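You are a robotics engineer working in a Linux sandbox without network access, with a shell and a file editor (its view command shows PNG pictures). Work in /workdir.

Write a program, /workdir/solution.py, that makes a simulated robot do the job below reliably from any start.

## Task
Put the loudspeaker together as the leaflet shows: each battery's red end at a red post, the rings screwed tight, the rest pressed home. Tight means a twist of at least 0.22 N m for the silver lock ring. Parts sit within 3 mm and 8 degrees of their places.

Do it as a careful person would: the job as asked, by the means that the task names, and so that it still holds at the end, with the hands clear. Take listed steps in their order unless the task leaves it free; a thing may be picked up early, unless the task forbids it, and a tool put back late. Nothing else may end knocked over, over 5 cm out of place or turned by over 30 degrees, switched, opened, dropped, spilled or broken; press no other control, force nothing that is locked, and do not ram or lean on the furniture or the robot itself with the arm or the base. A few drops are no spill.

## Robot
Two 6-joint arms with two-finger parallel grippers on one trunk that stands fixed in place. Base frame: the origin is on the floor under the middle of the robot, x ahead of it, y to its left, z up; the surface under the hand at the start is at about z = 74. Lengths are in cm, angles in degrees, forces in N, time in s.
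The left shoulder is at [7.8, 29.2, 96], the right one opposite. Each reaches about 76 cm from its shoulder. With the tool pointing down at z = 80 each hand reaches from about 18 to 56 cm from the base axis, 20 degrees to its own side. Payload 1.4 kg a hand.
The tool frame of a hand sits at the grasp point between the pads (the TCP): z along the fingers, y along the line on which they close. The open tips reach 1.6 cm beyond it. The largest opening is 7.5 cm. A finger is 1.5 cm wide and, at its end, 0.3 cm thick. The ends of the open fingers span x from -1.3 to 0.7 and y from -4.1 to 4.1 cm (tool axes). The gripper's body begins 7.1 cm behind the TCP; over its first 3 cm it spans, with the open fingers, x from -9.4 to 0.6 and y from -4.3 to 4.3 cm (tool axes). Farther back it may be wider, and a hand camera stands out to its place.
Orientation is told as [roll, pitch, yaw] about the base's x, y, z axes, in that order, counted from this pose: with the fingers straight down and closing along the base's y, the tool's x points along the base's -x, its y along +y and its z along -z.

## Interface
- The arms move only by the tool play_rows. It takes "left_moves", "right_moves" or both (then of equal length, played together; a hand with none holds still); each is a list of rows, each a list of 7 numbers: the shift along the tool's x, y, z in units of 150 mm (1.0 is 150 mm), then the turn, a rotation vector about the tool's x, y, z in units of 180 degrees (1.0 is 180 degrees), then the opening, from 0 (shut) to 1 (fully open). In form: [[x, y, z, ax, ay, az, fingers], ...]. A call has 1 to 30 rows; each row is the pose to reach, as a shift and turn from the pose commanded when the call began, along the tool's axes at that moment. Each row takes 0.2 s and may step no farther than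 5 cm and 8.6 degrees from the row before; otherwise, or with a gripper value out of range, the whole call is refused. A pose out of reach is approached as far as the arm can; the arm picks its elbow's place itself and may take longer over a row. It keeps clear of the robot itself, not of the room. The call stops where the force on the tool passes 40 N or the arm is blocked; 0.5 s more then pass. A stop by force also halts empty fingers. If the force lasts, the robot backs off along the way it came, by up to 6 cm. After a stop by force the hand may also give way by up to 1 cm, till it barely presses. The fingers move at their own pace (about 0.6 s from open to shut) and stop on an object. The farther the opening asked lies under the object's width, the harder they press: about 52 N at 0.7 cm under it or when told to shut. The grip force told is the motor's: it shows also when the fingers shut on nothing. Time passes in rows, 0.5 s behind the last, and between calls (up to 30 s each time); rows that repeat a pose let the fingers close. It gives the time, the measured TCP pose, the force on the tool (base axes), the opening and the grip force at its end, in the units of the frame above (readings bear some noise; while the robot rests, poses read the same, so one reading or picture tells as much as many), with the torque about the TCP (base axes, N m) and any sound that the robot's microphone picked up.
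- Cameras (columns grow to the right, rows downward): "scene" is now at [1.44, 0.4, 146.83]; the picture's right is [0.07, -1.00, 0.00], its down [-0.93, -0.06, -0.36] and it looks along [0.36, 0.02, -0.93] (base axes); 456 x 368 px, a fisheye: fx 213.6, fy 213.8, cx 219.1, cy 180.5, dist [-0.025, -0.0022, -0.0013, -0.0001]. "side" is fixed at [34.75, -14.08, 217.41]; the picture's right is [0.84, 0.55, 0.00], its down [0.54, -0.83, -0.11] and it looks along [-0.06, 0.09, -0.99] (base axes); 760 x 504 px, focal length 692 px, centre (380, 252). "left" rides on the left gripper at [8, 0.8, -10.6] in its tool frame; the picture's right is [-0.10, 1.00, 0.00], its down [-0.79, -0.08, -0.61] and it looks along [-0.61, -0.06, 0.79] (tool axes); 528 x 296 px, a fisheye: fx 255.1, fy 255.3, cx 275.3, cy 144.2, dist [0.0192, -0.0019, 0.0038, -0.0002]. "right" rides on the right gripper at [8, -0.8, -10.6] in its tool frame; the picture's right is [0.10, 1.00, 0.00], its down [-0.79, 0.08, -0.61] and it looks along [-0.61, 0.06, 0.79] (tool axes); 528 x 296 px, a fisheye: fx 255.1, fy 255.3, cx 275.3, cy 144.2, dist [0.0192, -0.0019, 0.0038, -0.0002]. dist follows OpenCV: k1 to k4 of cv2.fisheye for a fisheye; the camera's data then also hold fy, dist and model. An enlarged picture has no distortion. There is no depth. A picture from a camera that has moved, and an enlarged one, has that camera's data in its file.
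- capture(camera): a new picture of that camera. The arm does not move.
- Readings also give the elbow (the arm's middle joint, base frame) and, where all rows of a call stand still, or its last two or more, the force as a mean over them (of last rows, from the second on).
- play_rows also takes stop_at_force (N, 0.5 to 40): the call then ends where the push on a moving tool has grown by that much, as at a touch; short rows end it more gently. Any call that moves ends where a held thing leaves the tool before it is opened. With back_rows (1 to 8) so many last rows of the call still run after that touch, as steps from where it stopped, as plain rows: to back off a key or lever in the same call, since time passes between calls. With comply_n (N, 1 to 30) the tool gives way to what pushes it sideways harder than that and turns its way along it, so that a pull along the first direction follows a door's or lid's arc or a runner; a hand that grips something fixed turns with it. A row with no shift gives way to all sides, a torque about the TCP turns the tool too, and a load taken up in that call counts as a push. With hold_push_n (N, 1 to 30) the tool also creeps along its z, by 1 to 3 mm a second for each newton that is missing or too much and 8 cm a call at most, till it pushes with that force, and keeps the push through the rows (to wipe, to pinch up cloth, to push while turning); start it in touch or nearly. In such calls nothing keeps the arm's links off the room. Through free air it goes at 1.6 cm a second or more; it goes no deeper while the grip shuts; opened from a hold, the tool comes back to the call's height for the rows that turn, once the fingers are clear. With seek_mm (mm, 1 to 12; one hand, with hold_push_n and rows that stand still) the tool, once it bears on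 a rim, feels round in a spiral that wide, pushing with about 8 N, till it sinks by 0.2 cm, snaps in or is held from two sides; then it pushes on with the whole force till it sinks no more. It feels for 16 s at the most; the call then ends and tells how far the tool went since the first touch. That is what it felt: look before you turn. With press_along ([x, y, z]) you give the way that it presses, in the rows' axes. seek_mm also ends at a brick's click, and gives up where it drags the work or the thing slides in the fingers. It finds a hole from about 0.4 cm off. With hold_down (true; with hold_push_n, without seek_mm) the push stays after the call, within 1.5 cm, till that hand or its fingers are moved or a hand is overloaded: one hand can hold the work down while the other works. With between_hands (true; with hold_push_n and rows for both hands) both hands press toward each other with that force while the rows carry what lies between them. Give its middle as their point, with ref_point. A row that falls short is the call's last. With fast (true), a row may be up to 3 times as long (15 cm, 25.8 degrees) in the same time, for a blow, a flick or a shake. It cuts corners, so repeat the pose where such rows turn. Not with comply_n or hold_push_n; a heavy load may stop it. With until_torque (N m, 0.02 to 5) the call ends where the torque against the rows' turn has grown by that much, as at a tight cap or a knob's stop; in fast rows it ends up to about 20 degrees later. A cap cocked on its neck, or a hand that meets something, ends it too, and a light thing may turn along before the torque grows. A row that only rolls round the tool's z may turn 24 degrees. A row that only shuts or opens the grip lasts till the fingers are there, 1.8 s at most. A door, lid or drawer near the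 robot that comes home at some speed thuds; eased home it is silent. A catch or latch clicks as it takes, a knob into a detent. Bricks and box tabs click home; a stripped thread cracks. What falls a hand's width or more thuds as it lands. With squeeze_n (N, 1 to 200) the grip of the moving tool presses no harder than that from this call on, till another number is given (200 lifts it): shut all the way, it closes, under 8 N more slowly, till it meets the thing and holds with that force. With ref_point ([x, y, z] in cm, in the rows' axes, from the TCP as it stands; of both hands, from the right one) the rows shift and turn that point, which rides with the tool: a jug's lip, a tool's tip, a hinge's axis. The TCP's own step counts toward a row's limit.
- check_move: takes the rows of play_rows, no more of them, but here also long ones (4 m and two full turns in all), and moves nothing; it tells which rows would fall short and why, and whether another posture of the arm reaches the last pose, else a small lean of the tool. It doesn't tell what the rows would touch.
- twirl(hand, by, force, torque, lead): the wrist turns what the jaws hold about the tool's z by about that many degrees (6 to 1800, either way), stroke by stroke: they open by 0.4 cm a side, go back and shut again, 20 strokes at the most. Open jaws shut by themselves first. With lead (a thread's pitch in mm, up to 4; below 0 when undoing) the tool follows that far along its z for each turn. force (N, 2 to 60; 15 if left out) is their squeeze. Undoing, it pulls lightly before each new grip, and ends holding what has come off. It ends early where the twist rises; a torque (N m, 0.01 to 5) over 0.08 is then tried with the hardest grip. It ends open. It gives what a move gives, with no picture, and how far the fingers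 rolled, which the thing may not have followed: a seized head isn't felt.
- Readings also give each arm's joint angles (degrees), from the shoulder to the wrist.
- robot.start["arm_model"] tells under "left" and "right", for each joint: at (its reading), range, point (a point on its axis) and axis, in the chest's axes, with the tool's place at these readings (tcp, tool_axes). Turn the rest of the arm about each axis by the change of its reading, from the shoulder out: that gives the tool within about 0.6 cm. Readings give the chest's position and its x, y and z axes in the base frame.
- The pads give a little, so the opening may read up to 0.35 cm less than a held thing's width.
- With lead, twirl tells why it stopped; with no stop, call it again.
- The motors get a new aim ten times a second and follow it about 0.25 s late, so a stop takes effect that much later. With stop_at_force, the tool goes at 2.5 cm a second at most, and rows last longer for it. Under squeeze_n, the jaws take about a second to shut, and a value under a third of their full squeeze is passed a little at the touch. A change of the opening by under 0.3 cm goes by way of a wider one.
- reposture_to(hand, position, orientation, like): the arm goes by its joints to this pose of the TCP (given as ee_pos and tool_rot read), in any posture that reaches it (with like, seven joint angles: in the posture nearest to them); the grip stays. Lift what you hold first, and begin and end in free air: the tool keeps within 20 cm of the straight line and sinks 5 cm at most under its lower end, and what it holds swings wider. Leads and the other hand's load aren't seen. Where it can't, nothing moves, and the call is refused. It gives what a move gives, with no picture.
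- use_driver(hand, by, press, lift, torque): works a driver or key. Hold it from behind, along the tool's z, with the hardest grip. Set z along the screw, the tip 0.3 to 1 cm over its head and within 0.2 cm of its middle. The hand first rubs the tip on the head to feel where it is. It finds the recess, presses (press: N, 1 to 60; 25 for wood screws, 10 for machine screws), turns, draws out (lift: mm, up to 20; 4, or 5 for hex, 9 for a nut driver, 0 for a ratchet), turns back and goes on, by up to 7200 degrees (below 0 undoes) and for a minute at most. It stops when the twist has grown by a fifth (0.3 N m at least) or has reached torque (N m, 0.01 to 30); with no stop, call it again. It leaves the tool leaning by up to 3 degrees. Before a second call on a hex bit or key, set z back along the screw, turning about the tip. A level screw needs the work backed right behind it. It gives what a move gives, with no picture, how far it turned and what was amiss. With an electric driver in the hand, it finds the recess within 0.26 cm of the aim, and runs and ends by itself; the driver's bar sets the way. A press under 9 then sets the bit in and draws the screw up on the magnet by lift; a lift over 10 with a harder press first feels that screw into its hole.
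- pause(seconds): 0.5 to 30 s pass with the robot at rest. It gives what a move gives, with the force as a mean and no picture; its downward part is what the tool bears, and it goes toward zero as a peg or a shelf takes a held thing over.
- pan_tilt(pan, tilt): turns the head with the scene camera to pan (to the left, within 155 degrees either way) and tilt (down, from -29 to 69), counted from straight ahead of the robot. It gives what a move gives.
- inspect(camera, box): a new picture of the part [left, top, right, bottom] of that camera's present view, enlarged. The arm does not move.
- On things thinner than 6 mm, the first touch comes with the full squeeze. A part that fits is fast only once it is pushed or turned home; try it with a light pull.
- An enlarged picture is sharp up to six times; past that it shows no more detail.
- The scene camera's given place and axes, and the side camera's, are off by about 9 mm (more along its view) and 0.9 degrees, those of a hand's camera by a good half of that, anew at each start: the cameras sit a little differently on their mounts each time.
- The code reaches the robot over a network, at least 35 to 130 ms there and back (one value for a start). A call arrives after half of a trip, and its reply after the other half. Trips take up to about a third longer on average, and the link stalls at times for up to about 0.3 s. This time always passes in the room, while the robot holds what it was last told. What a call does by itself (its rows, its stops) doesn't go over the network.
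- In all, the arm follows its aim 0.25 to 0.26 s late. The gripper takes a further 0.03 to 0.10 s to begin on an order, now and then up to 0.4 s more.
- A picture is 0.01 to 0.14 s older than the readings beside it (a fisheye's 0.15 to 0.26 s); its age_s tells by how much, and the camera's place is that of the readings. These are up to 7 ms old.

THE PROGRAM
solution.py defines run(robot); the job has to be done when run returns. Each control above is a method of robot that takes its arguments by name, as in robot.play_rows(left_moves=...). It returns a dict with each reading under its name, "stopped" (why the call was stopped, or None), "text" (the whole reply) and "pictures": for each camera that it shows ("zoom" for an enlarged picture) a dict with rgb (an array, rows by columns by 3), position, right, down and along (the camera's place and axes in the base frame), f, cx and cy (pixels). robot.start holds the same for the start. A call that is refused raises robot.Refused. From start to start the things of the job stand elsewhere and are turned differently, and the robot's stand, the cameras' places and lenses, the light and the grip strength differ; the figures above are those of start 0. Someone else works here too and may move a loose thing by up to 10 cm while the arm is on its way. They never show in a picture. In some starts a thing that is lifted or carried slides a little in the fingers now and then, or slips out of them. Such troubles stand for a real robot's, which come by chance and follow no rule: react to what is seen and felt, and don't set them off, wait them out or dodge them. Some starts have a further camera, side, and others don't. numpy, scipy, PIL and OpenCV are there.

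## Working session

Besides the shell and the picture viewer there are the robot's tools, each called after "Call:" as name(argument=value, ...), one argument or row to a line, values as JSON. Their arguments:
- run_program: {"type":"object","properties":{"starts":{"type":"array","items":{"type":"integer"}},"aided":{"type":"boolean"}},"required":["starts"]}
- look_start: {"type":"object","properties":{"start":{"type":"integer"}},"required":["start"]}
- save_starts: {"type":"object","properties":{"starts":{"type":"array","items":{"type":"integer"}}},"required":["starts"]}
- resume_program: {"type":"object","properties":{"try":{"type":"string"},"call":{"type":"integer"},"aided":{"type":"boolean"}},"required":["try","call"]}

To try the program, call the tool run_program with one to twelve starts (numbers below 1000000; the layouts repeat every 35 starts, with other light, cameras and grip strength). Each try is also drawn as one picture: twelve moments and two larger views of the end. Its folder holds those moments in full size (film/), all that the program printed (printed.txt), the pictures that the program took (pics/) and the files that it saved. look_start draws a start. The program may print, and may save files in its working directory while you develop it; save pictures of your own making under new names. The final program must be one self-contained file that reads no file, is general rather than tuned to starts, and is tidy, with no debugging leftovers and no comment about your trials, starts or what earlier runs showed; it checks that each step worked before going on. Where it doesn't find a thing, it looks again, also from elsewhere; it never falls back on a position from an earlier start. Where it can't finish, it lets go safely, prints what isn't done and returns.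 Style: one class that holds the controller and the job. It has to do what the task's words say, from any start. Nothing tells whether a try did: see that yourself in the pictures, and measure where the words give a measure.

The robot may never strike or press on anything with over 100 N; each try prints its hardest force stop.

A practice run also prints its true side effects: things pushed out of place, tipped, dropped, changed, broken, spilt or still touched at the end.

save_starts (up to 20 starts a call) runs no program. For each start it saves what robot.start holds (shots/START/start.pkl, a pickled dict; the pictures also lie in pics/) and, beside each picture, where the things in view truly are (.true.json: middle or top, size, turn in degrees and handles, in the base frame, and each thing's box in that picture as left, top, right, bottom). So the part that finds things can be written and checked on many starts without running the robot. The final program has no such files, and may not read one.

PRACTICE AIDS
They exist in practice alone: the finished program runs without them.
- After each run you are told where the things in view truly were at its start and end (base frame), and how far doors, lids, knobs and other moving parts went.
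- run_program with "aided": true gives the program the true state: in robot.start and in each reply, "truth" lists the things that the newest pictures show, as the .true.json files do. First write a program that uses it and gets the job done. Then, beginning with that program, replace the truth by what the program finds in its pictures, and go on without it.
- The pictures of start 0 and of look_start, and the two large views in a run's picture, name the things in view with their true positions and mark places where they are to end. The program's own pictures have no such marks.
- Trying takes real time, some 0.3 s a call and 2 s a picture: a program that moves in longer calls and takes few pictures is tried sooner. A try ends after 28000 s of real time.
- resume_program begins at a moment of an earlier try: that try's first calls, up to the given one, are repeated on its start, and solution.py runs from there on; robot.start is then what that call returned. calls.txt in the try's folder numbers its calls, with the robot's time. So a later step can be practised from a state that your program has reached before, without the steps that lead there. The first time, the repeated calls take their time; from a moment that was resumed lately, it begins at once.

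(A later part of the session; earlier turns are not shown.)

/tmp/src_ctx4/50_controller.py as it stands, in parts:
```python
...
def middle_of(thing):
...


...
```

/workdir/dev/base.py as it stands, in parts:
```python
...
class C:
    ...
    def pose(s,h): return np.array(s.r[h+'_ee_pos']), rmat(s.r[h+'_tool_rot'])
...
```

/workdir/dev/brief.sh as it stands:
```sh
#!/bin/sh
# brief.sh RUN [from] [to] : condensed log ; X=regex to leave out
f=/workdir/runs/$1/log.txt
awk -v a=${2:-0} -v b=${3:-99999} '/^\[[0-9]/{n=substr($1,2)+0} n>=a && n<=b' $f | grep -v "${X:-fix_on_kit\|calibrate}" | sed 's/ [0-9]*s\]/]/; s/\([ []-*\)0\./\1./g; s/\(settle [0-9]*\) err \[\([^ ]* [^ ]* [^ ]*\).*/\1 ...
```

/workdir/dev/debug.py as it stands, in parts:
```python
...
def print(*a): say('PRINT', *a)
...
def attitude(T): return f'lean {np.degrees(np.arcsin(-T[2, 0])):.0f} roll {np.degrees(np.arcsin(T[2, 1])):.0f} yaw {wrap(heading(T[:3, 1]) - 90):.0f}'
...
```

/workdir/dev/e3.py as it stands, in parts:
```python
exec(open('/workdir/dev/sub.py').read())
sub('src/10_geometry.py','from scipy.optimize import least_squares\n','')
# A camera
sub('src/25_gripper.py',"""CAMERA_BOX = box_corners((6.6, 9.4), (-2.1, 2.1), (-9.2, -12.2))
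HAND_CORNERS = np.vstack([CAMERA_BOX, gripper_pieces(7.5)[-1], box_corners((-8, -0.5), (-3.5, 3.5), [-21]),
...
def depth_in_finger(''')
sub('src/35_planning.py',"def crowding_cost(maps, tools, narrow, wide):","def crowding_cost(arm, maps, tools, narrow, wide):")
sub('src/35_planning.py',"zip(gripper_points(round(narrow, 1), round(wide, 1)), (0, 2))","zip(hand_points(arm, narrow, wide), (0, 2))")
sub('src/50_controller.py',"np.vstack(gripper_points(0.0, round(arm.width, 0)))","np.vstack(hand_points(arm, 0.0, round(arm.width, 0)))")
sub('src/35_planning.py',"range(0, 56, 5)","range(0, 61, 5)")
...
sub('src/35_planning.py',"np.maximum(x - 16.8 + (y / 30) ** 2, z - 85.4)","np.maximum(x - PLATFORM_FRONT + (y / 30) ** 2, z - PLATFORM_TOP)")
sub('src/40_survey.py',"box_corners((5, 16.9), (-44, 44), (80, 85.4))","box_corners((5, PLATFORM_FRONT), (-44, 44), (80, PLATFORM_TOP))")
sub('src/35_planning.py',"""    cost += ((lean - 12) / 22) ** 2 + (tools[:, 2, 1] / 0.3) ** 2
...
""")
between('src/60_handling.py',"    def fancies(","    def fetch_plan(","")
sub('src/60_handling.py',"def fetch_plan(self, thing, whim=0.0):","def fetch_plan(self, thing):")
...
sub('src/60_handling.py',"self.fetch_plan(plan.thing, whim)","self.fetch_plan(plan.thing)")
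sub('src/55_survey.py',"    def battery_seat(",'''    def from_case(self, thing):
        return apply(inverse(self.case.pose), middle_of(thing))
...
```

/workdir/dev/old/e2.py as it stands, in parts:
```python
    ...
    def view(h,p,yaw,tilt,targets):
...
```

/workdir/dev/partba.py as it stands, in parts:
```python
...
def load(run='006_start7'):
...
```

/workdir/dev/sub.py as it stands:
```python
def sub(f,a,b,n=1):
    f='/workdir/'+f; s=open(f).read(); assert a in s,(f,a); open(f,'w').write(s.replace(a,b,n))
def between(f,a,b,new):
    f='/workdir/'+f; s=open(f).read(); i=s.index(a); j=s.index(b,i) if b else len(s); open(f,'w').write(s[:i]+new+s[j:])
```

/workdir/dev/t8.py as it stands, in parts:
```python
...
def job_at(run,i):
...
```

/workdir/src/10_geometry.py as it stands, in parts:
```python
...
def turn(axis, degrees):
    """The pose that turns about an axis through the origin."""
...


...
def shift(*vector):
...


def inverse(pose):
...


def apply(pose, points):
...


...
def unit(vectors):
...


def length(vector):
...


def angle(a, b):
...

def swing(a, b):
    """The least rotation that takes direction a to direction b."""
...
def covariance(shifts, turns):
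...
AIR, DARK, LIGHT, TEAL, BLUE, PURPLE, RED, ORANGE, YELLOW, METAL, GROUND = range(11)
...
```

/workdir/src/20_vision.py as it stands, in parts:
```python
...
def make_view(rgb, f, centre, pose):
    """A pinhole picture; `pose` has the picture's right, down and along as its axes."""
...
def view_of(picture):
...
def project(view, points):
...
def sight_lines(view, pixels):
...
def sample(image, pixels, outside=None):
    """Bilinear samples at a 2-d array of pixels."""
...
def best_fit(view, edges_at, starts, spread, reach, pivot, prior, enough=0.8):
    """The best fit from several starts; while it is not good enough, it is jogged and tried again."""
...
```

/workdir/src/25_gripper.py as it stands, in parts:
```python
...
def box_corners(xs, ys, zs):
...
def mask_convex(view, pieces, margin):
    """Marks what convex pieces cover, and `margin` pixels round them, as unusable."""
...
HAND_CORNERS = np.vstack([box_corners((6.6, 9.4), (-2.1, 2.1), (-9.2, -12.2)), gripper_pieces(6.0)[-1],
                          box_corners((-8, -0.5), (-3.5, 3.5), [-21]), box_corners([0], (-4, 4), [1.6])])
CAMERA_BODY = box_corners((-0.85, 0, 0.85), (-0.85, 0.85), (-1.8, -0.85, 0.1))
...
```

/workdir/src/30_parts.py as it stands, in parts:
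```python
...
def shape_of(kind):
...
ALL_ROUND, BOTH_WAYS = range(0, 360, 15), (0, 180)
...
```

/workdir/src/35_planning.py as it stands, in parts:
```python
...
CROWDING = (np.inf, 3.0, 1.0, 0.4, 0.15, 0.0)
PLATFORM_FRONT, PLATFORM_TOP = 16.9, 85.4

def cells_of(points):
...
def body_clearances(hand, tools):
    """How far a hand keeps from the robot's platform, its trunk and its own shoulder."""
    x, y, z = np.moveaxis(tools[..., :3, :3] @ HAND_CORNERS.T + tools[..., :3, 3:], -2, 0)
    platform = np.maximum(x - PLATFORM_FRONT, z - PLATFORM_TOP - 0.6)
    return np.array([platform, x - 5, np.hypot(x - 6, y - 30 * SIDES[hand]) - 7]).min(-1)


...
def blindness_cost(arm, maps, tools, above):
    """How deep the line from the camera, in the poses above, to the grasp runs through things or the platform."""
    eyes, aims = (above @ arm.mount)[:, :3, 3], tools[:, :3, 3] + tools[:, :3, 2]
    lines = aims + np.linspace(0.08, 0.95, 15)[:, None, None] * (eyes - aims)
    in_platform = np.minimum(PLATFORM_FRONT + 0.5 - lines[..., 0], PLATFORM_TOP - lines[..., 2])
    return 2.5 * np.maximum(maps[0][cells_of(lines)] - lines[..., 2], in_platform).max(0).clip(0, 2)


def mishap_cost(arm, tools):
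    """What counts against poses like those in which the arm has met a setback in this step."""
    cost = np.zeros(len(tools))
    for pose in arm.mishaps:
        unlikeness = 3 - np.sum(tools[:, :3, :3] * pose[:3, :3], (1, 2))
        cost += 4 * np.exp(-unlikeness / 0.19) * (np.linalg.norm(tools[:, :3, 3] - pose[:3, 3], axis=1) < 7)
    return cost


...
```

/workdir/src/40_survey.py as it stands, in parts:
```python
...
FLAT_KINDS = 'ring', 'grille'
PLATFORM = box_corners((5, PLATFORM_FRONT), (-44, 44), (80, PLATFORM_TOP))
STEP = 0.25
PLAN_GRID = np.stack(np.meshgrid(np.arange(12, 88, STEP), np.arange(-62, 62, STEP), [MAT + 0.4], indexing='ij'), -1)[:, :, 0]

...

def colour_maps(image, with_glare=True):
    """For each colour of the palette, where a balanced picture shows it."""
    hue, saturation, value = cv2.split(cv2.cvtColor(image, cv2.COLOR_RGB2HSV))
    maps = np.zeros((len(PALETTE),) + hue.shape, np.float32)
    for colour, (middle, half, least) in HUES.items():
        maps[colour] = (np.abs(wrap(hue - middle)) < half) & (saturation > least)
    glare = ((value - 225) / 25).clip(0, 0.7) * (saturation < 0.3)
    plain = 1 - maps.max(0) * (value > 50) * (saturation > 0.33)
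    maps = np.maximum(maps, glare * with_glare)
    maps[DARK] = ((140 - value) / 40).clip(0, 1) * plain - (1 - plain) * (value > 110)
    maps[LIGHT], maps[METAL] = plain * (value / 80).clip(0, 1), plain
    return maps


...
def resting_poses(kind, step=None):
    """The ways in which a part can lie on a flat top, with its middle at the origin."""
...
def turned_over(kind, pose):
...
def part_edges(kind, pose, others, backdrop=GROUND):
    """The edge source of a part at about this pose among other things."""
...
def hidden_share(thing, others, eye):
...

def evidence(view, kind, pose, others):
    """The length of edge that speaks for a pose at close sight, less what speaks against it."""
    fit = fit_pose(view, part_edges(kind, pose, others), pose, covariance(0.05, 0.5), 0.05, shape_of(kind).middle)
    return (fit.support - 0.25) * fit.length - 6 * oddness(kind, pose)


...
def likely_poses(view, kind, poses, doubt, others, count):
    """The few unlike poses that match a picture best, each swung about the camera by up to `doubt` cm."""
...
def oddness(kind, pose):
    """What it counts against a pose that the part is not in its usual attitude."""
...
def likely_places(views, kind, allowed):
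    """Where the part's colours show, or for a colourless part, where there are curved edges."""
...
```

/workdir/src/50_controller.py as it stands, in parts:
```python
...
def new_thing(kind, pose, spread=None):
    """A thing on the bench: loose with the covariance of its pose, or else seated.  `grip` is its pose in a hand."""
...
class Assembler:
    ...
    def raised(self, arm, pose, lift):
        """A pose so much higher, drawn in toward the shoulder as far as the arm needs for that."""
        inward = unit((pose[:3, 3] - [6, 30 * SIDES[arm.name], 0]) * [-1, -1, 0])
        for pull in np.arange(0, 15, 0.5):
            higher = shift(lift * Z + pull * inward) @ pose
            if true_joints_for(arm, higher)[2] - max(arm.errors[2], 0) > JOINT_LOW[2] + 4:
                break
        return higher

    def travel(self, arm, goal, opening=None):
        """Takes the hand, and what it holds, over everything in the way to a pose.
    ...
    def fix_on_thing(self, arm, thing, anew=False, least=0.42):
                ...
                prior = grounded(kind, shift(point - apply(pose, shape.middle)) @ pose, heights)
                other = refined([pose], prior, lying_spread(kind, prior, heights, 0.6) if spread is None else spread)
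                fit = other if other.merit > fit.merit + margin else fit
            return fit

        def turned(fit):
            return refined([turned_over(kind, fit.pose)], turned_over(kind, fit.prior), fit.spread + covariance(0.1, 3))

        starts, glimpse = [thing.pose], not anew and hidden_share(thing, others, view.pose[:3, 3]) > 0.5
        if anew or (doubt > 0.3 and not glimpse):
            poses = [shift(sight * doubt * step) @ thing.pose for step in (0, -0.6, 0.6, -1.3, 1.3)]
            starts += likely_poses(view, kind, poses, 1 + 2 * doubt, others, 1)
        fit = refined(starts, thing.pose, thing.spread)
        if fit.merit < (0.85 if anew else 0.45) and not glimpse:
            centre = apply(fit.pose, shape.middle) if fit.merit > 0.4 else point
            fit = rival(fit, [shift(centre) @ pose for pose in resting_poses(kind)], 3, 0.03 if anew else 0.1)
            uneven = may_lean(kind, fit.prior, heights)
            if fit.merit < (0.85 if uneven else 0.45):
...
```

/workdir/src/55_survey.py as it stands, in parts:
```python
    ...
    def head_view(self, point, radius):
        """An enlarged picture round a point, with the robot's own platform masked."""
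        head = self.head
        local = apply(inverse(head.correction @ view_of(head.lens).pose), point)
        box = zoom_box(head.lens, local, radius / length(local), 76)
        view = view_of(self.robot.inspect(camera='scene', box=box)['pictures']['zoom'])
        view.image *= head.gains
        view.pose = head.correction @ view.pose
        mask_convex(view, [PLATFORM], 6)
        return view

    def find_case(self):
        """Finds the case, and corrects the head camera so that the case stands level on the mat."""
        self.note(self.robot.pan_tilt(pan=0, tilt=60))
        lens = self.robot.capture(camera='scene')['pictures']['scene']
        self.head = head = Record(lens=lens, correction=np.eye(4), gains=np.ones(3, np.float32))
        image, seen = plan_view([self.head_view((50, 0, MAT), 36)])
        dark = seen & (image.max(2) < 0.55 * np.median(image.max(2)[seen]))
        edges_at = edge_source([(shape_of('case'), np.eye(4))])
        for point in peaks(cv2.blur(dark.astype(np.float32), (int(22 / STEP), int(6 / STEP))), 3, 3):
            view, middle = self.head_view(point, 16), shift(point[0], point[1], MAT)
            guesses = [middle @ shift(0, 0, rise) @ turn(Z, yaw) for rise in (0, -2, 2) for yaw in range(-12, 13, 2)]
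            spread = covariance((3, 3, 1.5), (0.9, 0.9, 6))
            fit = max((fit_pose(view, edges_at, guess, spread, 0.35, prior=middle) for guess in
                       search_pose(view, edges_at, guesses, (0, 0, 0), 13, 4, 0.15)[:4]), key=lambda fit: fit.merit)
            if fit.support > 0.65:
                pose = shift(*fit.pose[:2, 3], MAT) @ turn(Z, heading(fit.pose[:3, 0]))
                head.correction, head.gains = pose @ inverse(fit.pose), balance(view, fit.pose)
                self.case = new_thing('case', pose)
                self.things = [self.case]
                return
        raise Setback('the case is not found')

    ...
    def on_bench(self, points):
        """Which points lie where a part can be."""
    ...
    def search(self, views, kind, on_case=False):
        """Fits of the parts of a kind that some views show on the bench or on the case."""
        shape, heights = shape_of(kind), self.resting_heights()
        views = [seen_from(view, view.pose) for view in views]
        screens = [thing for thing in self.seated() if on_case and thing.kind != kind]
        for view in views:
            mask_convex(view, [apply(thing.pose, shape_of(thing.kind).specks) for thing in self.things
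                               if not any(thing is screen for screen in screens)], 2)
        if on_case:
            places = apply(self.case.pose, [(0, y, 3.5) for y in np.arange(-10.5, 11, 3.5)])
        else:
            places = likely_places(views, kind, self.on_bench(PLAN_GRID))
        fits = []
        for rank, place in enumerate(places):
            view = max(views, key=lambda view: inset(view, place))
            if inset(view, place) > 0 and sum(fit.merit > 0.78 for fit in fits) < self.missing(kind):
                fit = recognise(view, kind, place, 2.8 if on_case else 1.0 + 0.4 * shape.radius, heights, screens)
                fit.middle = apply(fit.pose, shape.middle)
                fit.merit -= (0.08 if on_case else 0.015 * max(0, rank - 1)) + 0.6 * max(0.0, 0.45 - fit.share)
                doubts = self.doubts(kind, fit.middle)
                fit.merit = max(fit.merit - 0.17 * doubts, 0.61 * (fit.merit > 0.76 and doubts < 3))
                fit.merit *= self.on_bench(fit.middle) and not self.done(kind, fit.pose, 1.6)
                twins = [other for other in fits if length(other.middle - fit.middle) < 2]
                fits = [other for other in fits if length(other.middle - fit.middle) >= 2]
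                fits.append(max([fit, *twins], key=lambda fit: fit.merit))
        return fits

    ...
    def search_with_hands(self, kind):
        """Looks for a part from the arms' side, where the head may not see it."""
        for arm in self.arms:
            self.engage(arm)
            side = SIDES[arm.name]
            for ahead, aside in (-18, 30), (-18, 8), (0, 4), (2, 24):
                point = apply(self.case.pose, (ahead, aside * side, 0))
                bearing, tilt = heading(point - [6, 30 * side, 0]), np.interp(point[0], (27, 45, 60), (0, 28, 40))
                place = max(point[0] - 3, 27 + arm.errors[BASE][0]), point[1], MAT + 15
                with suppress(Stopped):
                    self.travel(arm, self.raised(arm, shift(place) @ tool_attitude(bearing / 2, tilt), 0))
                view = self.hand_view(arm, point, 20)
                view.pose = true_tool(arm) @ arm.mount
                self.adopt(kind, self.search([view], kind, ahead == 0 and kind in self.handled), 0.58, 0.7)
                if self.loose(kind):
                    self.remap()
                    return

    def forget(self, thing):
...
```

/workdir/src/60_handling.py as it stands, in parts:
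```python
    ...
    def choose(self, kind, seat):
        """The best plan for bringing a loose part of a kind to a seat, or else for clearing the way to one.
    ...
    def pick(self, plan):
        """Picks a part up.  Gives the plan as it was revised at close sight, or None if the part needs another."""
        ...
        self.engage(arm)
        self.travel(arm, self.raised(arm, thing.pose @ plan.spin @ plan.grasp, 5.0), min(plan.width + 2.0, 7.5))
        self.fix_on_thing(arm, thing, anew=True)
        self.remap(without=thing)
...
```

```bash
cd /workdir; export OMP_NUM_THREADS=1 OPENBLAS_NUM_THREADS=1; grep -n "def sample" -A8 src/*.py; grep -n "def view_of" -A14 src/20_vision.py; cat > dev/e10.py <<'EOF'
exec(open('dev/sub.py').read())
sub('src/25_gripper.py',"""box_corners((-8, -0.5), (-3.5, 3.5), [-21]), box_corners([0], (-4, 4), [1.6])])""",
"""box_corners((-8, -0.5), (-3.5, 3.5), [-21]), box_corners([-7], (-2.5, 2.5), (-14, -17)),
                          box_corners([0], (-4, 4), (1.6, 0, -1.6, -3.5))])""")
sub('src/35_planning.py',"PLATFORM_FRONT, PLATFORM_TOP = 16.9, 85.4","PLATFORM_FRONT, PLATFORM_BOTTOM, PLATFORM_TOP = 16.9, 78.6, 85.4")
sub('src/35_planning.py',"platform = np.maximum(x - PLATFORM_FRONT, z - PLATFORM_TOP - 0.6)","platform = np.max([x - PLATFORM_FRONT, z - PLATFORM_TOP - 0.6, PLATFORM_BOTTOM - z], 0)")
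sub('src/40_survey.py',"PLATFORM = box_corners((5, PLATFORM_FRONT), (-44, 44), (80, PLATFORM_TOP))\n","")
sub('src/40_survey.py',"def colour_maps(",'''def platform_corners(view):
    """The top of the robot's platform, moved so that its dark front edge lies where a picture shows it."""
    poses = [shift(x, 0, PLATFORM_TOP) @ turn(Z, yaw)
             for x in PLATFORM_FRONT + np.arange(-4, 4, 0.1) for yaw in np.arange(-4, 4, 0.25)]
    edges, grey = np.array([apply(pose, np.outer(np.arange(-24, 24), Y)) for pose in poses]), view.image.mean(2)
    steps = sample(grey, project(view, edges + 0.25 * X)) - sample(grey, project(view, edges - 0.25 * X))
    return apply(poses[steps.mean(1).argmax()], box_corners((-12, 0), (-44, 44), [0]))


def colour_maps(''')
sub('src/55_survey.py',"""        view.pose = head.correction @ view.pose
        mask_convex(view, [PLATFORM], 6)
""","""        mask_convex(view, [head.platform], 3)
        view.pose = head.correction @ view.pose
""")
sub('src/55_survey.py',"""Record(lens=lens, correction=np.eye(4), gains=np.ones(3, np.float32))""","""Record(lens=lens, correction=np.eye(4), gains=np.ones(3, np.float32),
                                  platform=platform_corners(view_of(lens)))""")
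sub('src/55_survey.py',"(-18, 30), (-18, 8), (0, 4), (2, 24)","(-20, 30), (-20, 8), (0, 4), (2, 24)")
sub('src/55_survey.py',"np.interp(point[0], (27, 45, 60), (0, 28, 40))","np.interp(point[0], (22, 30, 45, 60), (-25, 0, 28, 40))")
sub('src/50_controller.py','''        """A pose so much higher, drawn in toward the shoulder as far as the arm needs for that."""''',
'''        """A pose so much higher: drawn in as far as the arm needs for that, or out till its load clears the platform."""''')
sub('src/50_controller.py','''                break
        return higher
''','''                break
        nearest = apply(higher @ arm.held.grip, shape_of(arm.held.kind).specks).min(0) if arm.held else higher[:3, 3]
        return shift(np.clip(PLATFORM_FRONT + 0.8 - nearest[0], 0, 3) * (nearest[2] < PLATFORM_TOP + 2) * X) @ higher
''')
sub('src/40_survey.py','''def evidence(view, kind, pose, others):''','''def hole_evidence(view, pose):
    """What speaks for a knob's pose in that the end that faces the camera shows a hole, or none."""
    eye = apply(inverse(pose), view.pose[:3, 3])
    end, outward = (1.5 * Z, 1) if eye[2] > 0.75 else (0 * Z, -1)
    circle = np.array([turn(Z, bearing)[:3, 0] for bearing in ALL_ROUND])
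    pixels = project(view, apply(pose, end + np.multiply.outer((0.2, 0.58), circle)))
    if unit(eye - end)[2] * outward < 0.2 or sample(view.usable, pixels, 0).min() < 0.99:
        return 0.0
    inner, outer = np.percentile(sample(view.image.mean(2), pixels), 30, axis=1)
    return outward * np.clip(60 * (inner / outer - 0.88), -5, 5)


def evidence(view, kind, pose, others):''')
sub('src/40_survey.py',"return (fit.support - 0.25) * fit.length - 6 * oddness(kind, pose)","return (fit.support - 0.25) * fit.length - 6 * oddness(kind, pose) + (hole_evidence(view, pose) if kind == 'knob' else 0)")
EOF
python3 dev/e10.py
cat > dev/t34.py <<'EOF'
exec(open('dev/t8.py').read().split("if __name__")[0])
def pic(f):
    p=json.load(open(f)); p['rgb']=cv2.imread(f[:-4]+'png')[...,::-1]; return p
def head_views(job,run,nums=(10,11,12)):
    out=[]; job.head.platform=platform_corners(view_of(job.head.lens))
    for n in nums:
        v=view_of(pic(f'runs/{run}/pics/{n:03d}_zoom.json')); v.image*=job.head.gains; mask_convex(v,[job.head.platform],3); v.pose=job.head.correction@v.pose; out.append(v)
    return out
if __name__=='__main__':
    ims=[]
    for d in sorted(glob.glob('runs/02[13]_*')):
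        run=d[5:]; job=job_at(run,0); V=head_views(job,run); row=[]
        for v in V:
            im=v.image[...,::-1].clip(0,255).copy(); im[v.usable<.5]*=(1,1,2)
            r=int(np.median((v.usable<.5).argmax(0))) or 430; r=min(r,435); row.append(im[r-20:r+20].clip(0,255).astype(np.uint8))
        if (V[1].usable<.5).any(): ims.append(np.hstack(row[::-1])); print(run,apply(job.head.correction,job.head.platform)[2:,0],end=' ')
    cv2.imwrite('v.png',np.vstack(ims))
    run='023_start20'; job=job_at(run,0); V=head_views(job,run); job.things=[t for t in job.things if t.kind in('case','baffle','battery','bumper','board','grille')]
    print([p[:2] for p in likely_places(V,'woofer',job.on_bench(PLAN_GRID))])
    for f in job.search(V,'woofer'): print(f.middle.round(1),f'{f.merit:.2f} sup {f.support:.2f} share {f.share:.2f} len {f.length:.1f} col {f.colour:.2f}',round(angle(f.pose[:3,2],Z)))
EOF
timeout 400 python3 dev/t34.py
```

```text
src/20_vision.py:55:def sample(image, pixels, outside=None):
src/20_vision.py-56-    """Bilinear samples at a 2-d array of pixels."""
src/20_vision.py-57-    border = cv2.BORDER_REPLICATE if outside is None else cv2.BORDER_CONSTANT
src/20_vision.py-58-    return cv2.remap(image, pixels.astype(np.float32), None, cv2.INTER_LINEAR, borderMode=border,
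src/20_vision.py-59-                     borderValue=outside or 0)
src/20_vision.py-60-
src/20_vision.py-61-
src/20_vision.py-62-def contrast_image(view, blur):
src/20_vision.py-63-    """The picture blurred and on the contrast scale, worked out once for each blur."""
25:def view_of(picture):
26-    pose = shift(picture['position'])
27-    pose[:3, :3] = Rotation.from_matrix(np.c_[picture['right'], picture['down'], picture['along']]).as_matrix()
28-    return make_view(picture['rgb'], picture['f'], (picture['cx'] - 0.5, picture['cy'] - 0.5), pose)
29-
30-
31-def seen_from(view, pose):
32-    """The same picture with another camera pose and a mask of its own."""
33-    return Record(**{**vars(view), 'pose': pose, 'usable': view.usable.copy()})
34-
35-
36-def zoom_box(lens, direction, half_angle, least):
37-    """The part of a fisheye's picture that lies round a direction given in the camera's axes."""
38-    size = np.array(lens['rgb'].shape[1::-1])
39-    middle = [lens['cx'], lens['cy']] + lens['f'] * np.radians(angle(direction, Z)) * unit(direction[:2])Traceback (most recent call last):
  File "/workdir/dev/t34.py", line 12, in <module>
    run=d[5:]; job=job_at(run,0); V=head_views(job,run); row=[]
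                                    ~~~~~~~~~~^^^^^^^^^
  File "/workdir/dev/t34.py", line 7, in head_views
    v=view_of(pic(f'runs/{run}/pics/{n:03d}_zoom.json')); v.image*=job.head.gains; mask_convex(v,[job.head.platform],3); v.pose=job.head.correction@v.pose; out.append(v)
              ~~~^^^^^^^^^^^^^^^^^^^^^^^^^^^^^^^^^^^^^^
  File "/workdir/dev/t34.py", line 3, in pic
    p=json.load(open(f)); p['rgb']=cv2.imread(f[:-4]+'png')[...,::-1]; return p
                ~~~~^^^
FileNotFoundError: [Errno 2] No such file or directory: 'runs/021_start36/pics/010_zoom.json'
```

View /workdir/v.png

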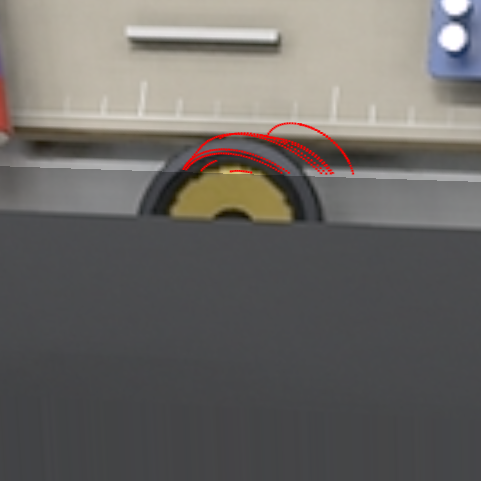

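```bash
cd /workdir; export OMP_NUM_THREADS=1 OPENBLAS_NUM_THREADS=1; cat > dev/e11.py <<'EOF'
exec(open('dev/sub.py').read())
sub('src/55_survey.py',"""gains=np.ones(3, np.float32),
                                  platform=platform_corners(view_of(lens)))""","""gains=np.ones(3, np.float32), screens=[])
        head.screens.append(platform_corners(self.head_view((PLATFORM_FRONT, 0, PLATFORM_TOP), 25)))""")
sub('src/55_survey.py',"mask_convex(view, [head.platform], 3)","mask_convex(view, head.screens, 3)")
EOF
python3 dev/e11.py
cat > dev/t34.py <<'EOF'
exec(open('dev/t8.py').read().split("if __name__")[0])
def pic(f):
    p=json.load(open(f)); p['rgb']=cv2.imread(f[:-4]+'png')[...,::-1]; return p
def pinhole(lens,point,radius):
    P=view_of(lens).pose; Q=P@swing(Z,unit(apply(inverse(P),point))); f=228*length(point-P[:3,3])/radius
    g=np.stack(np.meshgrid(np.arange(456)-227.5,np.arange(456)-227.5,[f]),-1)[:,:,0]@(inverse(P)@Q)[:3,:3].T
    th=np.arctan2(np.hypot(g[...,0],g[...,1]),g[...,2]); k=lens['dist']; r=th*(1+k[0]*th**2+k[1]*th**4+k[2]*th**6+k[3]*th**8)
    px=unit(g[...,:2])*r[...,None]*[lens['f'],lens['fy']]+[lens['cx']-.5,lens['cy']-.5]
    return make_view(sample(np.ascontiguousarray(lens['rgb']),px),f,(227.5,227.5),Q)
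def head_views(job,run):
    out=[]; job.edge=pinhole(job.head.lens,np.array([PLATFORM_FRONT,0,PLATFORM_TOP]),25); job.head.screens=[platform_corners(job.edge)]
    for f in sorted(glob.glob(f'runs/{run}/pics/0??_zoom.json'))[2:5]:
        v=view_of(pic(f)); v.image*=job.head.gains; mask_convex(v,job.head.screens,3); v.pose=job.head.correction@v.pose; out.append(v)
    return out
if __name__=='__main__':
    ims=[]
    for d in sorted(glob.glob('runs/02[13]_*')):
        run=d[5:]; job=job_at(run,0); V=head_views(job,run); row=[]; mask_convex(job.edge,job.head.screens,3)
        for v in V[0],job.edge,V[2]:
            im=v.image[...,::-1].clip(0,255).copy(); im[v.usable<.5]*=(1,1,2)
            r=int(np.median((v.usable<.5).argmax(0))) or 430; r=min(r,435); row.append(im[r-18:r+18].clip(0,255).astype(np.uint8))
        ims.append(np.hstack(row[::-1])); print(run[9:],apply(job.head.correction,job.head.screens[0])[2:,0],end=' ')
    cv2.imwrite('v.png',np.vstack(ims))
    run='023_start20'; job=job_at(run,0); V=head_views(job,run); job.things=[t for t in job.things if t.kind in('case','baffle','battery','bumper','board','grille')]
    print([p[:2] for p in likely_places(V,'woofer',job.on_bench(PLAN_GRID))])
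    for f in job.search(V,'woofer'): print(f.middle.round(1),f'{f.merit:.2f} sup {f.support:.2f} share {f.share:.2f} len {f.length:.1f} col {f.colour:.2f}',round(angle(f.pose[:3,2],Z)))
EOF
timeout 400 python3 dev/t34.py
```

```text
Traceback (most recent call last):
  File "/workdir/dev/t34.py", line 19, in <module>
    for v in V[0],job.edge,V[2]:
             ~^^^
IndexError: list index out of range
```

View /workdir/v.png

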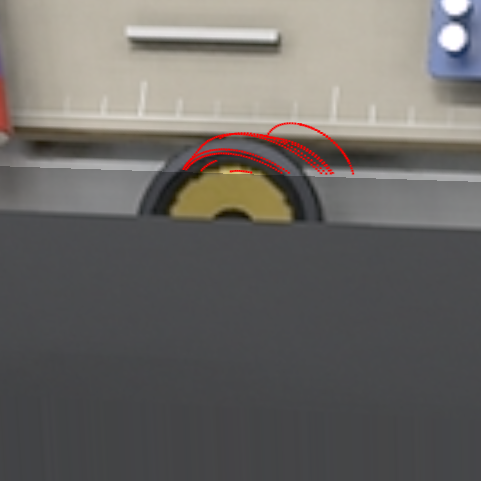

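```bash
cd /workdir; export OMP_NUM_THREADS=1 OPENBLAS_NUM_THREADS=1; ls runs/021_start36/pics | head -30 | tr '\n' ' '; sed -i "s|sorted(glob.glob(f'runs/{run}/pics/0??_zoom.json'))|sorted(glob.glob(f'runs/{run}/pics/*_zoom.json'),key=lambda f:int(f.split('/')[-1].split('_')[0]))|; s|runs/02\[13\]_|runs/023_|" dev/t34.py; timeout 400 python3 dev/t34.py; df -h /workdir | tail -1
```

```text
20 [16.45 16.84] 21 [16.49 16.49] 22 [16.83 17.6 ] 23 [17.18 17.56] 24 [16.61 15.84] 25 [16.33 16.71] 26 [19.73 21.65] 27 [17.23 17.23] 28 [14.72 15.49] 29 [21.02 20.25] 30 [16.23 16.23] 31 [15.76 16.53] [array([31. , 40.5]), array([32. , -6.5]), array([30. , 48.5]), array([21.75, 10.75]), array([53.75, 37.  ]), array([ 33.25, -17.25]), array([ 21.75, -19.  ]), array([44.5 , 21.25]), array([40.  , 57.75]), array([40.25, 21.5 ])]
[30.2 39.4 76.4] 0.90 sup 0.93 share 1.00 len 69.1 col 0.94 0
[32.2 -5.3 76.8] 0.00 sup 0.25 share 1.00 len 80.0 col 0.29 60
[ 32.8 -17.5  77.2] 0.42 sup 0.66 share 1.00 len 66.0 col 0.79 158
[52.2 36.6 75.7] 0.40 sup 0.66 share 1.00 len 64.4 col 0.63 59
[39.2 52.9 76.8] 0.56 sup 0.68 share 1.00 len 71.8 col 1.00 62
[ 39.  -36.6  76.9] 0.37 sup 0.65 share 1.00 len 71.7 col 0.73 62
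[18.1 18.1 75.3] 0.42 sup 0.84 share 0.36 len 24.1 col 0.62 1
[38.  58.5 75.7] 0.19 sup 0.37 share 1.00 len 65.3 col 0.99 59
/dev/vda        252G  4.5G   77G   6% /ls: cannot access 'runs/021_start36/pics': No such file or directory
```

View /workdir/v.png

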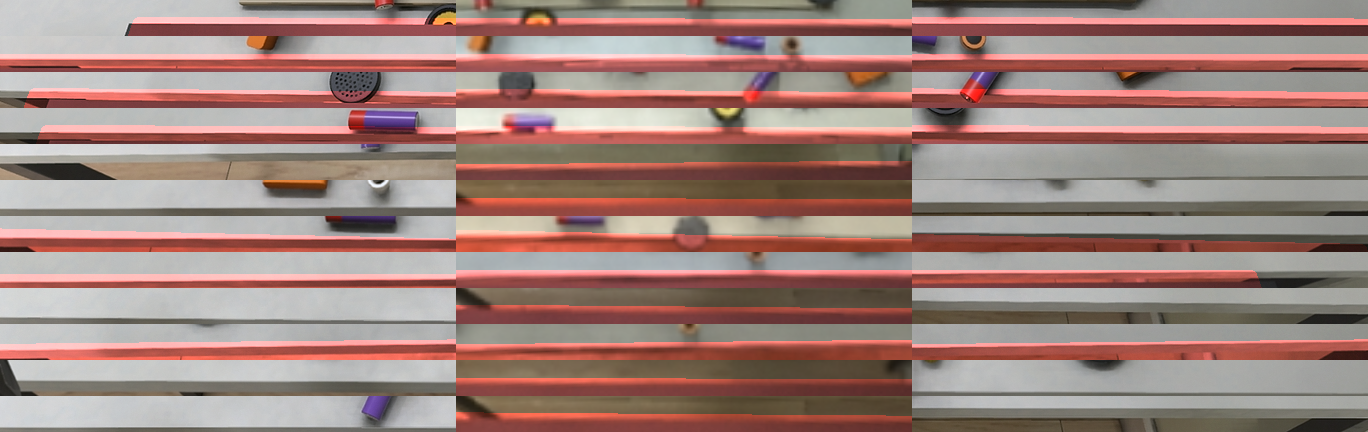

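```bash
cd /workdir; sed -n 64,165p src/20_vision.py
```

```text
    blur = round(blur * 4) / 4
    if blur not in view.blurred:
        view.blurred[blur] = contrast_scale(cv2.GaussianBlur(view.image, (0, 0), blur))
    return view.blurred[blur]


def project_edges(view, edges):
    """The usable edge samples with their pixels and normals in the picture."""
    points, tangents, weights, _ = edges
    pixels = project(view, points)
    along = project(view, points + 0.01 * tangents) - pixels
    keep = sample(view.usable, pixels[None], 0)[0] > 0.99 if len(points) else np.zeros(0, bool)
    return keep, pixels[keep], unit(along[keep])[:, ::-1] * [1, -1], weights[keep]


def nearest_edges(image, pixels, normals, changes, reach):
    """Offset (px) and contrast of the likeliest picture edge along each normal."""
    steps = np.arange(-np.ceil(2 * reach) - 2, np.ceil(2 * reach) + 2.1, 0.5)
    lines = pixels[:, None] + steps[:, None] * normals[:, None]
    aside = normals[:, None, ::-1] * [1.5, -1.5]
    colours = sum(sample(image, lines + k * aside) for k in (-1, 0, 1)) / 3
    change = colours[:, 2:] - colours[:, :-2]
    slope = np.sqrt(np.einsum('nkc,nkc->nk', change, change)) + 1e-6
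    likeness = np.einsum('nkc,nc->nk', change, changes) / slope + ~changes.any(1, keepdims=True)
    slope *= (0.5 + 2.5 * likeness).clip(0.01, 1)
    before, here, after, steps = slope[:, :-2], slope[:, 1:-1], slope[:, 2:], steps[2:-2]
    merit = ((here >= before) & (here > after)) * here / (here + 0.08) * np.exp(-0.5 * (steps / reach) ** 2)
    best = np.arange(len(pixels)), merit.argmax(1)
    before, here, after = before[best], here[best], after[best]
    offset = steps[best[1]] + 0.25 * ((after - before) / (2 * here - before - after + 1e-6)).clip(-1, 1)
    return offset, here * (merit[best] > 0)


def fit_pose(view, edges_at, pose, spread, reach=0.15, pivot=(0, 0, 0), prior=None):
    """Moves a model till its edges lie on the picture's.

    `edges_at(eye)` gives the edge samples in the model's frame, `spread` the covariance of `prior`
    (shifts and turns about `pivot`, in the view's outer axes) and `reach` how far `pose` may be off.
    The result tells the pose, the share of the edges that were found and the information matrix.
    """
    prior = pose if prior is None else prior
    stiffness = np.linalg.inv(spread)
    scale = view.f / length(apply(pose, pivot) - view.pose[:3, 3])
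    result = Record(pose=pose, support=0.0, merit=0.0, share=0.0, length=0.0, information=0 * stiffness)
    reaches = np.geomspace(max(reach * scale, 2.0), 1.0, 4)
    for reach in np.r_[reaches, 1.0]:
        image = contrast_image(view, max(0.7, reach / 4))
        points, tangents, weights, changes = edges_at(apply(inverse(pose), view.pose[:3, 3]))
        for _ in range(3):
            edges = apply(pose, points), tangents @ pose[:3, :3].T, weights, changes
            keep, pixels, normals, lengths = project_edges(view, edges)
            if keep.sum() < 12:
                return result
            offset, contrast = nearest_edges(image, pixels, normals, changes[keep], reach)
            spots, centre = edges[0][keep], apply(pose, pivot)
            local = apply(inverse(view.pose), spots)
            pull = np.c_[normals, -np.sum(normals * local[:, :2], 1) / local[:, 2]] * view.f / local[:, 2:]
            pull = pull @ view.pose[:3, :3].T
            jacobian = np.c_[pull, np.cross(spots - centre, pull)]
            strength = contrast ** 2 / (contrast ** 2 + 0.04 ** 2)
            drift = motion_between(pivot, prior, pose)
            step = np.zeros(6)
            for _ in range(4):
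                agree = 1 / (1 + ((offset - jacobian @ step) / (0.7 * reach)) ** 2)
                weighted = jacobian.T * (lengths * strength * agree ** 2 * 3 / reach ** 2)
                step = np.linalg.solve(weighted @ jacobian + stiffness, weighted @ offset - stiffness @ drift)
            pose = motion_about(centre, step) @ pose
    support = float(strength / (1 + (offset / 1.5) ** 4) @ lengths / lengths.sum())
    return Record(pose=pose, support=support, merit=support - 0.05 * np.log(1 + drift @ stiffness @ drift / 6),
                  share=float(lengths.sum() / weights.sum()), length=float(lengths.sum()), information=weighted @ jacobian)


def best_fit(view, edges_at, starts, spread, reach, pivot, prior, enough=0.8):
    """The best fit from several starts; while it is not good enough, it is jogged and tried again."""
    fit = max((fit_pose(view, edges_at, start, spread, reach, pivot, prior) for start in starts), key=lambda fit: fit.merit)
    for jog in np.random.default_rng(0).normal(size=(6, 6)):
        if 0.35 < fit.support < enough:
            start = motion_about(apply(fit.pose, pivot), jog * np.minimum(np.sqrt(np.diag(spread)), JOG)) @ fit.pose
            fit = max(fit, fit_pose(view, edges_at, start, spread, reach, pivot, prior), key=lambda fit: fit.merit)
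    return fit


def look_at(view, point, radius, step):
    """The view turned to face `point` and resampled to `step` cm a pixel there."""
    line = point - view.pose[:3, 3]
    pose = placed(swing(view.pose[:3, 2], line) @ view.pose, view.pose[:3, 3])
    half = int(radius / step)
    patch = make_view(np.zeros((2 * half + 1,) * 2 + (3,)), length(line) / step, (half, half), pose)
    grid = np.stack(np.meshgrid(*[np.arange(2 * half + 1)] * 2), -1)
    pixels = project(view, pose[:3, 3] + 10 * sight_lines(patch, grid))
    patch.image = sample(cv2.GaussianBlur(view.image, (0, 0), max(0.3, 0.4 * view.f / patch.f)), pixels)
    patch.usable = sample(view.usable, pixels, 0)
    return patch


def edge_maps(patch):
    """How strongly each pixel looks like an edge: for eight lines of the normal, then for 16 ways to the light."""
    image = contrast_image(patch, 0.7)
    dx, dy = (cv2.Sobel(image, cv2.CV_32F, k, 1 - k) / 8 for k in (1, 0))
    maps = np.empty((3, 8) + image.shape[:2], np.float32)
    for k, bearing in enumerate(np.arange(8, dtype=np.float32) * np.pi / 8):
        across = dx * np.cos(bearing) + dy * np.sin(bearing)
```

```bash
cd /workdir; export OMP_NUM_THREADS=1 OPENBLAS_NUM_THREADS=1; cat > dev/e12.py <<'EOF'
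exec(open('dev/sub.py').read())
sub('src/55_survey.py',"""        head.screens.append(platform_corners(self.head_view((PLATFORM_FRONT, 0, PLATFORM_TOP), 25)))\n""","")
sub('src/55_survey.py',"screens=[])","platform=PLATFORM)")
sub('src/55_survey.py',"""        mask_convex(view, head.screens, 3)
        view.pose = head.correction @ view.pose
""","""        view.pose = head.correction @ view.pose
        mask_convex(view, [head.platform], 3)
""")
sub('src/55_survey.py',"""                self.case = new_thing('case', pose)
""","""                head.platform = platform_in(self.head_view((PLATFORM_FRONT, 0, PLATFORM_TOP), 25))
                self.case = new_thing('case', pose)
""")
between('src/40_survey.py',"def platform_corners","def colour_maps",'''def platform_in(view):
    """The outline of the robot's platform, drawn back to where a picture shows its dark front edge."""
    poses = [shift(-back, 0, 0) @ turn(Z, yaw) for back in np.arange(0, 2.5, 0.1) for yaw in np.arange(-0.9, 1, 0.3)]
    edge, grey = np.linspace(*PLATFORM[2:], 80)[18:-18], view.image.mean(2)
    edges = np.array([apply(pose, edge) for pose in poses])
    steps = sample(grey, project(view, edges + 0.2 * X)) - sample(grey, project(view, edges - 0.2 * X))
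    return apply(poses[steps.mean(1).argmax()], PLATFORM)


''')
sub('src/40_survey.py',"STEP = 0.25\n","PLATFORM = box_corners((5, PLATFORM_FRONT + 0.3), (-46, 46), [PLATFORM_TOP])\nSTEP = 0.25\n")
sub('src/55_survey.py',"""                doubts = self.doubts(kind, fit.middle)
""","""                fit.merit += np.interp(fit.middle[0] - PLATFORM_FRONT, (1, 4.5), (0.25, 0)) * (0.2 < fit.share < 0.7)
                doubts = self.doubts(kind, fit.middle)
""")
sub('src/55_survey.py','''        """Fits of the parts of a kind that some views show on the bench or on the case."""''','''        """Fits of the parts of a kind that some views show on the bench or on the case.

        It counts against a fit that much of the part is hidden, unless it lies behind the platform's edge.
        """''')
sub('dev/t34.py',"job.head.screens=[platform_corners(job.edge)]","job.edge.pose=job.head.correction@job.edge.pose; job.head.screens=[platform_in(job.edge)]")
sub('dev/t34.py',"mask_convex(v,job.head.screens,3); v.pose=job.head.correction@v.pose;","v.pose=job.head.correction@v.pose; mask_convex(v,job.head.screens,3);")
open('dev/t34.py','a').write('''    job.things=[t for t in job.things if t.kind in('case','baffle','battery','board')]; print()
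    for f in job.search(V,'woofer'): print(f.middle.round(1),f'{f.merit:.2f} sup {f.support:.2f} share {f.share:.2f} len {f.length:.1f} col {f.colour:.2f}',round(angle(f.pose[:3,2],Z)))
''')
EOF
python3 dev/e12.py; timeout 400 python3 dev/t34.py; W=150 sh dev/brief.sh 023_start20 260 440 | grep "choose\|fix_on_thing\|PRINT\|survey" | head -40
```

```text
20 [16.55 16.55] 21 [16.39 16.39] 22 [16.39 17.84] 23 [17.89 16.44] 24 [16.8  15.84] 25 [16.38 16.86] 26 [14.96 16.41] 27 [16.87 16.39] 28 [14.62 15.59] 29 [16.21 15.25] 30 [16.47 15.99] 31 [15.46 16.43] [array([31. , 40.5]), array([32. , -6.5]), array([30. , 48.5]), array([21.75, 10.75]), array([53.75, 37.  ]), array([ 33.25, -17.25]), array([ 21.75, -19.  ]), array([44.5 , 21.25]), array([40.  , 57.75]), array([40.25, 21.5 ])]
[30.2 39.4 76.4] 0.90 sup 0.93 share 1.00 len 69.1 col 0.94 0
[32.2 -5.3 76.8] 0.00 sup 0.25 share 1.00 len 80.0 col 0.29 60
[ 32.8 -17.5  77.2] 0.42 sup 0.66 share 1.00 len 66.0 col 0.79 158
[52.2 36.6 75.7] 0.40 sup 0.66 share 1.00 len 64.4 col 0.63 59
[39.2 52.9 76.8] 0.56 sup 0.68 share 1.00 len 71.8 col 1.00 62
[ 39.  -36.6  76.9] 0.37 sup 0.65 share 1.00 len 71.7 col 0.73 62
[18.5 18.  75.6] 0.71 sup 0.89 share 0.38 len 25.4 col 0.64 21
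[38.  58.5 75.7] 0.19 sup 0.37 share 1.00 len 65.3 col 0.99 59

[30.2 39.4 76.4] 0.90 sup 0.93 share 1.00 len 69.1 col 0.94 0
[32.2 -5.3 76.8] 0.00 sup 0.25 share 1.00 len 80.0 col 0.29 60
[30.5 49.4 75.3] 0.64 sup 0.76 share 1.00 len 68.7 col 0.99 179
[ 32.8 -17.5  77.2] 0.41 sup 0.66 share 1.00 len 66.0 col 0.79 158
[ 23.5 -17.6  76.5] 0.71 sup 0.87 share 1.00 len 75.7 col 1.00 177
[39.2 52.9 76.8] 0.56 sup 0.68 share 1.00 len 71.8 col 1.00 62
[ 39.  -36.6  76.9] 0.37 sup 0.65 share 1.00 len 71.7 col 0.73 62
[18.5 18.  75.6] 0.71 sup 0.89 share 0.38 len 25.4 col 0.64 21
[52.2 36.6 75.7] 0.39 sup 0.66 share 1.00 len 64.4 col 0.63 59
[260] fix_on_thing #82 sup .10 m .10/12 X
[260] PRINT Setback: the woofer is not where it was.
[268] survey woofer [array([-18.8, -28.6, 1.4])] cpu 40
[268] choose right cost 42.9 w 2.5 STOPOVER from [-18.8 -28.6 1.4] tilt 177 pick lean -27 roll -1 yaw -11 place lean 52 roll -9 yaw 85 cpu 12
[270] fix_on_thing #83 sup .52 m .52/40 X
[270] PRINT Setback: the woofer is not where it was.
[279] survey woofer [array([-18.8, -28.6, 1.4])] cpu 21
[279] choose right cost 44.0 w 2.5 STOPOVER from [-18.8 -28.6 1.4] tilt 177 pick lean -27 roll 1 yaw -52 place lean 52 roll -9 yaw 85 cpu 12
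[281] fix_on_thing #84 sup .55 m .55/34 woofer change [.62 -.41 -.36 5.54 2.31 2.08] tilt 175 T-
[283] fix_on_thing #85 sup .51 m .50/31 woofer change [-.1 -.05 -.08 .1 .07 .08] tilt 175 T-
[301] fix_on_thing #87 sup .39 m .36/24 X
[301] PRINT Setback: the woofer is not where it was.
[310] survey woofer [array([-11.9, 38.5, .2])] cpu 41
[310] choose left cost 43.9 w 2.5 STOPOVER from [-11.9 38.5 .2] tilt 179 pick lean -35 roll -0 yaw 91 place lean 46 roll 9 yaw 65 cpu 9
[312] fix_on_thing #88 sup .49 m .48/28 X
[312] PRINT Setback: the woofer is not where it was.
[325] survey woofer [array([-24.3, 7.2, .2])] cpu 48
[325] choose right cost 22.8 w 4.7 final from [-24.3 7.2 .2] tilt 1 pick lean -7 roll -1 yaw -3 place lean -6 roll 0 yaw -60 cpu 0
[328] fix_on_thing #89 sup .00 m .00/11 X
[328] PRINT Setback: the woofer is hidden from the hand.
[336] survey woofer [array([-3.2, 44.1, 1.6])] cpu 10
[336] choose left cost 40.6 w 4.7 STOPOVER from [-3.2 44.1 1.6] tilt 63 pick lean 51 roll -4 yaw -2 place lean 42 roll 9 yaw 65 cpu 5
[338] fix_on_thing #90 sup .22 m .22/12 X
[338] PRINT Setback: the woofer is not where it was.
[350] survey woofer [array([-24.2, 7.1, .2])] cpu 43
[350] choose left cost 21.6 w 4.7 final from [-24.2 7.1 .2] tilt 1 pick lean -7 roll -1 yaw -2 place lean -6 roll 0 yaw 40 cpu 0
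[352] fix_on_thing #91 sup .58 m .58/29 X
[352] PRINT Setback: the woofer is not where it was.
[365] survey woofer [array([-24.2, 7.1, .2])] cpu 46
[365] choose left cost 25.3 w 4.7 final from [-24.2 7.1 .2] tilt 1 pick lean -6 roll -1 yaw -1 place lean -6 roll 0 yaw 40 cpu 1
[367] fix_on_thing #92 sup .43 m .43/47 X
[367] PRINT Setback: the woofer is not where it was.
[379] survey woofer [array([-24.3, 7.2, .2])] cpu 43
[379] choose right cost 26.9 w 4.7 final from [-24.3 7.2 .2] tilt 1 pick lean -7 roll -1 yaw -3 place lean -6 roll 0 yaw -60 cpu 1
[382] fix_on_thing #93 sup .00 m .00/11 X
[382] PRINT Setback: the woofer is hidden from the hand.
[394] survey woofer [array([-24.2, 7.1, .2])] cpu 46
[394] choose left cost 29.6 w 4.7 final from [-24.2 7.1 .2] tilt 1 pick lean -7 roll -1 yaw -2 place lean -6 roll 0 yaw 40 cpu 1
[397] fix_on_thing #94 sup .39 m .39/47 X
[397] PRINT Setback: the woofer is not where it was.
```

```bash
cd /workdir; export OMP_NUM_THREADS=1 OPENBLAS_NUM_THREADS=1; cat > dev/e13.py <<'EOF'
exec(open('dev/sub.py').read())
sub('src/35_planning.py',"def mishap_cost(",'''def vantage(arm, tool, point):
    """A tool pose moved ahead, if need be, till the camera sees a point past the platform's edge."""
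    eye = (tool @ arm.mount)[:3, 3]
    least = point[0] + (PLATFORM_FRONT + 0.6 - point[0]) * max((eye[2] - point[2]) / (PLATFORM_TOP - point[2]), 1)
    return shift(np.clip(least - eye[0], 0, 6) * X) @ tool


def mishap_cost(''')
sub('src/35_planning.py',"pose[:3, 3], axis=1) < 7)","pose[:3, 3], axis=1) < 9)")
sub('src/35_planning.py',"return 2.5 * np.maximum(maps[0][cells_of(lines)] - lines[..., 2], in_platform).max(0).clip(0, 2)",
 "return 2.5 * (maps[0][cells_of(lines)] - lines[..., 2]).max(0).clip(0, 2) + 4 * in_platform.max(0).clip(0, 3)")
sub('src/60_handling.py',"""        self.travel(arm, self.raised(arm, thing.pose @ plan.spin @ plan.grasp, 5.0), min(plan.width + 2.0, 7.5))
""","""        above = self.raised(arm, thing.pose @ plan.spin @ plan.grasp, 5.0)
        self.travel(arm, vantage(arm, above, middle_of(thing)), min(plan.width + 2.0, 7.5))
""")
sub('src/50_controller.py',"""        starts, glimpse = [thing.pose], not anew and hidden_share(thing, others, view.pose[:3, 3]) > 0.5
""","""        masked = 1 - sample(view.usable, project(view, apply(thing.pose, shape.specks))[None], 0).clip(0).mean()
        starts, glimpse = [thing.pose], not anew and max(masked, hidden_share(thing, others, view.pose[:3, 3])) > 0.5
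""")
EOF
python3 dev/e13.py; cat > dev/t35.py <<'EOF'
exec(open('dev/t34.py').read().split("if __name__==")[0])
run='023_start20'; job=job_at(run,5); job.things=[t for t in job.things if t.seated or t.kind!='woofer']
def pl(p): return f'{p.arm.name} {p.cost:.1f} w {p.width} final {p.final} rough {p.way.grasps.rough} pick {attitude(p.thing.pose@p.spin@p.grasp)} place {p.place is not None and attitude(p.place@p.grasp)}'
V=head_views(job,run); fits=[f for f in job.search(V,'woofer') if f.middle[0]<20]
for pose in shift(18.1,18,74),fits[0].pose:
    th=new_thing('woofer',pose,covariance(.3,3)); job.things.append(th); p=job.choose(*job.steps[5]); print(pl(p))
    T=job.raised(p.arm,th.pose@p.spin@p.grasp,5); W=vantage(p.arm,T,middle_of(th)); print(T[:3,3],W[:3,3],(W@p.arm.mount)[:3,3]); job.forget(th)
# knob evidence
for run in sorted(glob.glob('runs/023_*')):
    run=run[5:]; job=job_at(run,1)
    calls=[int(l.split()[0]) for l in open(f'runs/{run}/calls.txt') if 'inspect' in l]; files=sorted(glob.glob(f'runs/{run}/pics/*_zoom.json'),key=lambda f:int(f.split('/')[-1].split('_')[0]))
    F=dict(zip(calls,files)); out=[]
    for l in open(f'runs/{run}/log.txt'):
        if 'fix_on_thing' in l and ' knob ' in l and (len(out)<1 or run[-2:] in('26','29')):
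            v=view_of(pic(F[int(l.split()[0][1:])])); v.image*=1.3; tilt=int(l.split('tilt ')[1].split()[0])
            m=ndimage.binary_opening(colour_maps(v.image,False)[YELLOW]>0,iterations=3); lab,n=ndimage.label(m)
            C=[(length(np.array(c)-264),c,a) for c,a in zip(ndimage.center_of_mass(m,lab,range(1,n+1)),ndimage.sum(m,lab,range(1,n+1))) if a>2500]
            _,c,a=min(C); pt=v.pose[:3,3]+sight_lines(v,np.array(c[::-1]))*v.f*np.sqrt(3.3/a)
            P=[shift(pt)@p for p in resting_poses('knob') if (abs(p[2,2])<.5)==(45<tilt<135)]
            f=max((best_fit(v,part_edges('knob',p,[]),[p],covariance(1.5,4),.2,shape_of('knob').middle,p) for p in likely_poses(v,'knob',P,.6,[],2)),key=lambda f:f.merit)
            q=turned_over('knob',f.pose); g=best_fit(v,part_edges('knob',q,[]),[q],covariance(1,4),.2,shape_of('knob').middle,q)
            out.append(f'{l.split()[3]} '+' vs '.join(f't{angle(h.pose[:3,2],Z):.0f} {evidence(v,"knob",h.pose,[]):.1f}({hole_evidence(v,h.pose):.1f})' for h in (f,g)))
    print(run,*out,sep=' | ')
EOF
timeout 500 python3 dev/t35.py
```

```text
Traceback (most recent call last):
  File "/workdir/dev/t35.py", line 5, in <module>
    for pose in shift(18.1,18,74),fits[0].pose:
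                                  ~~~~^^^
IndexError: list index out of range
```

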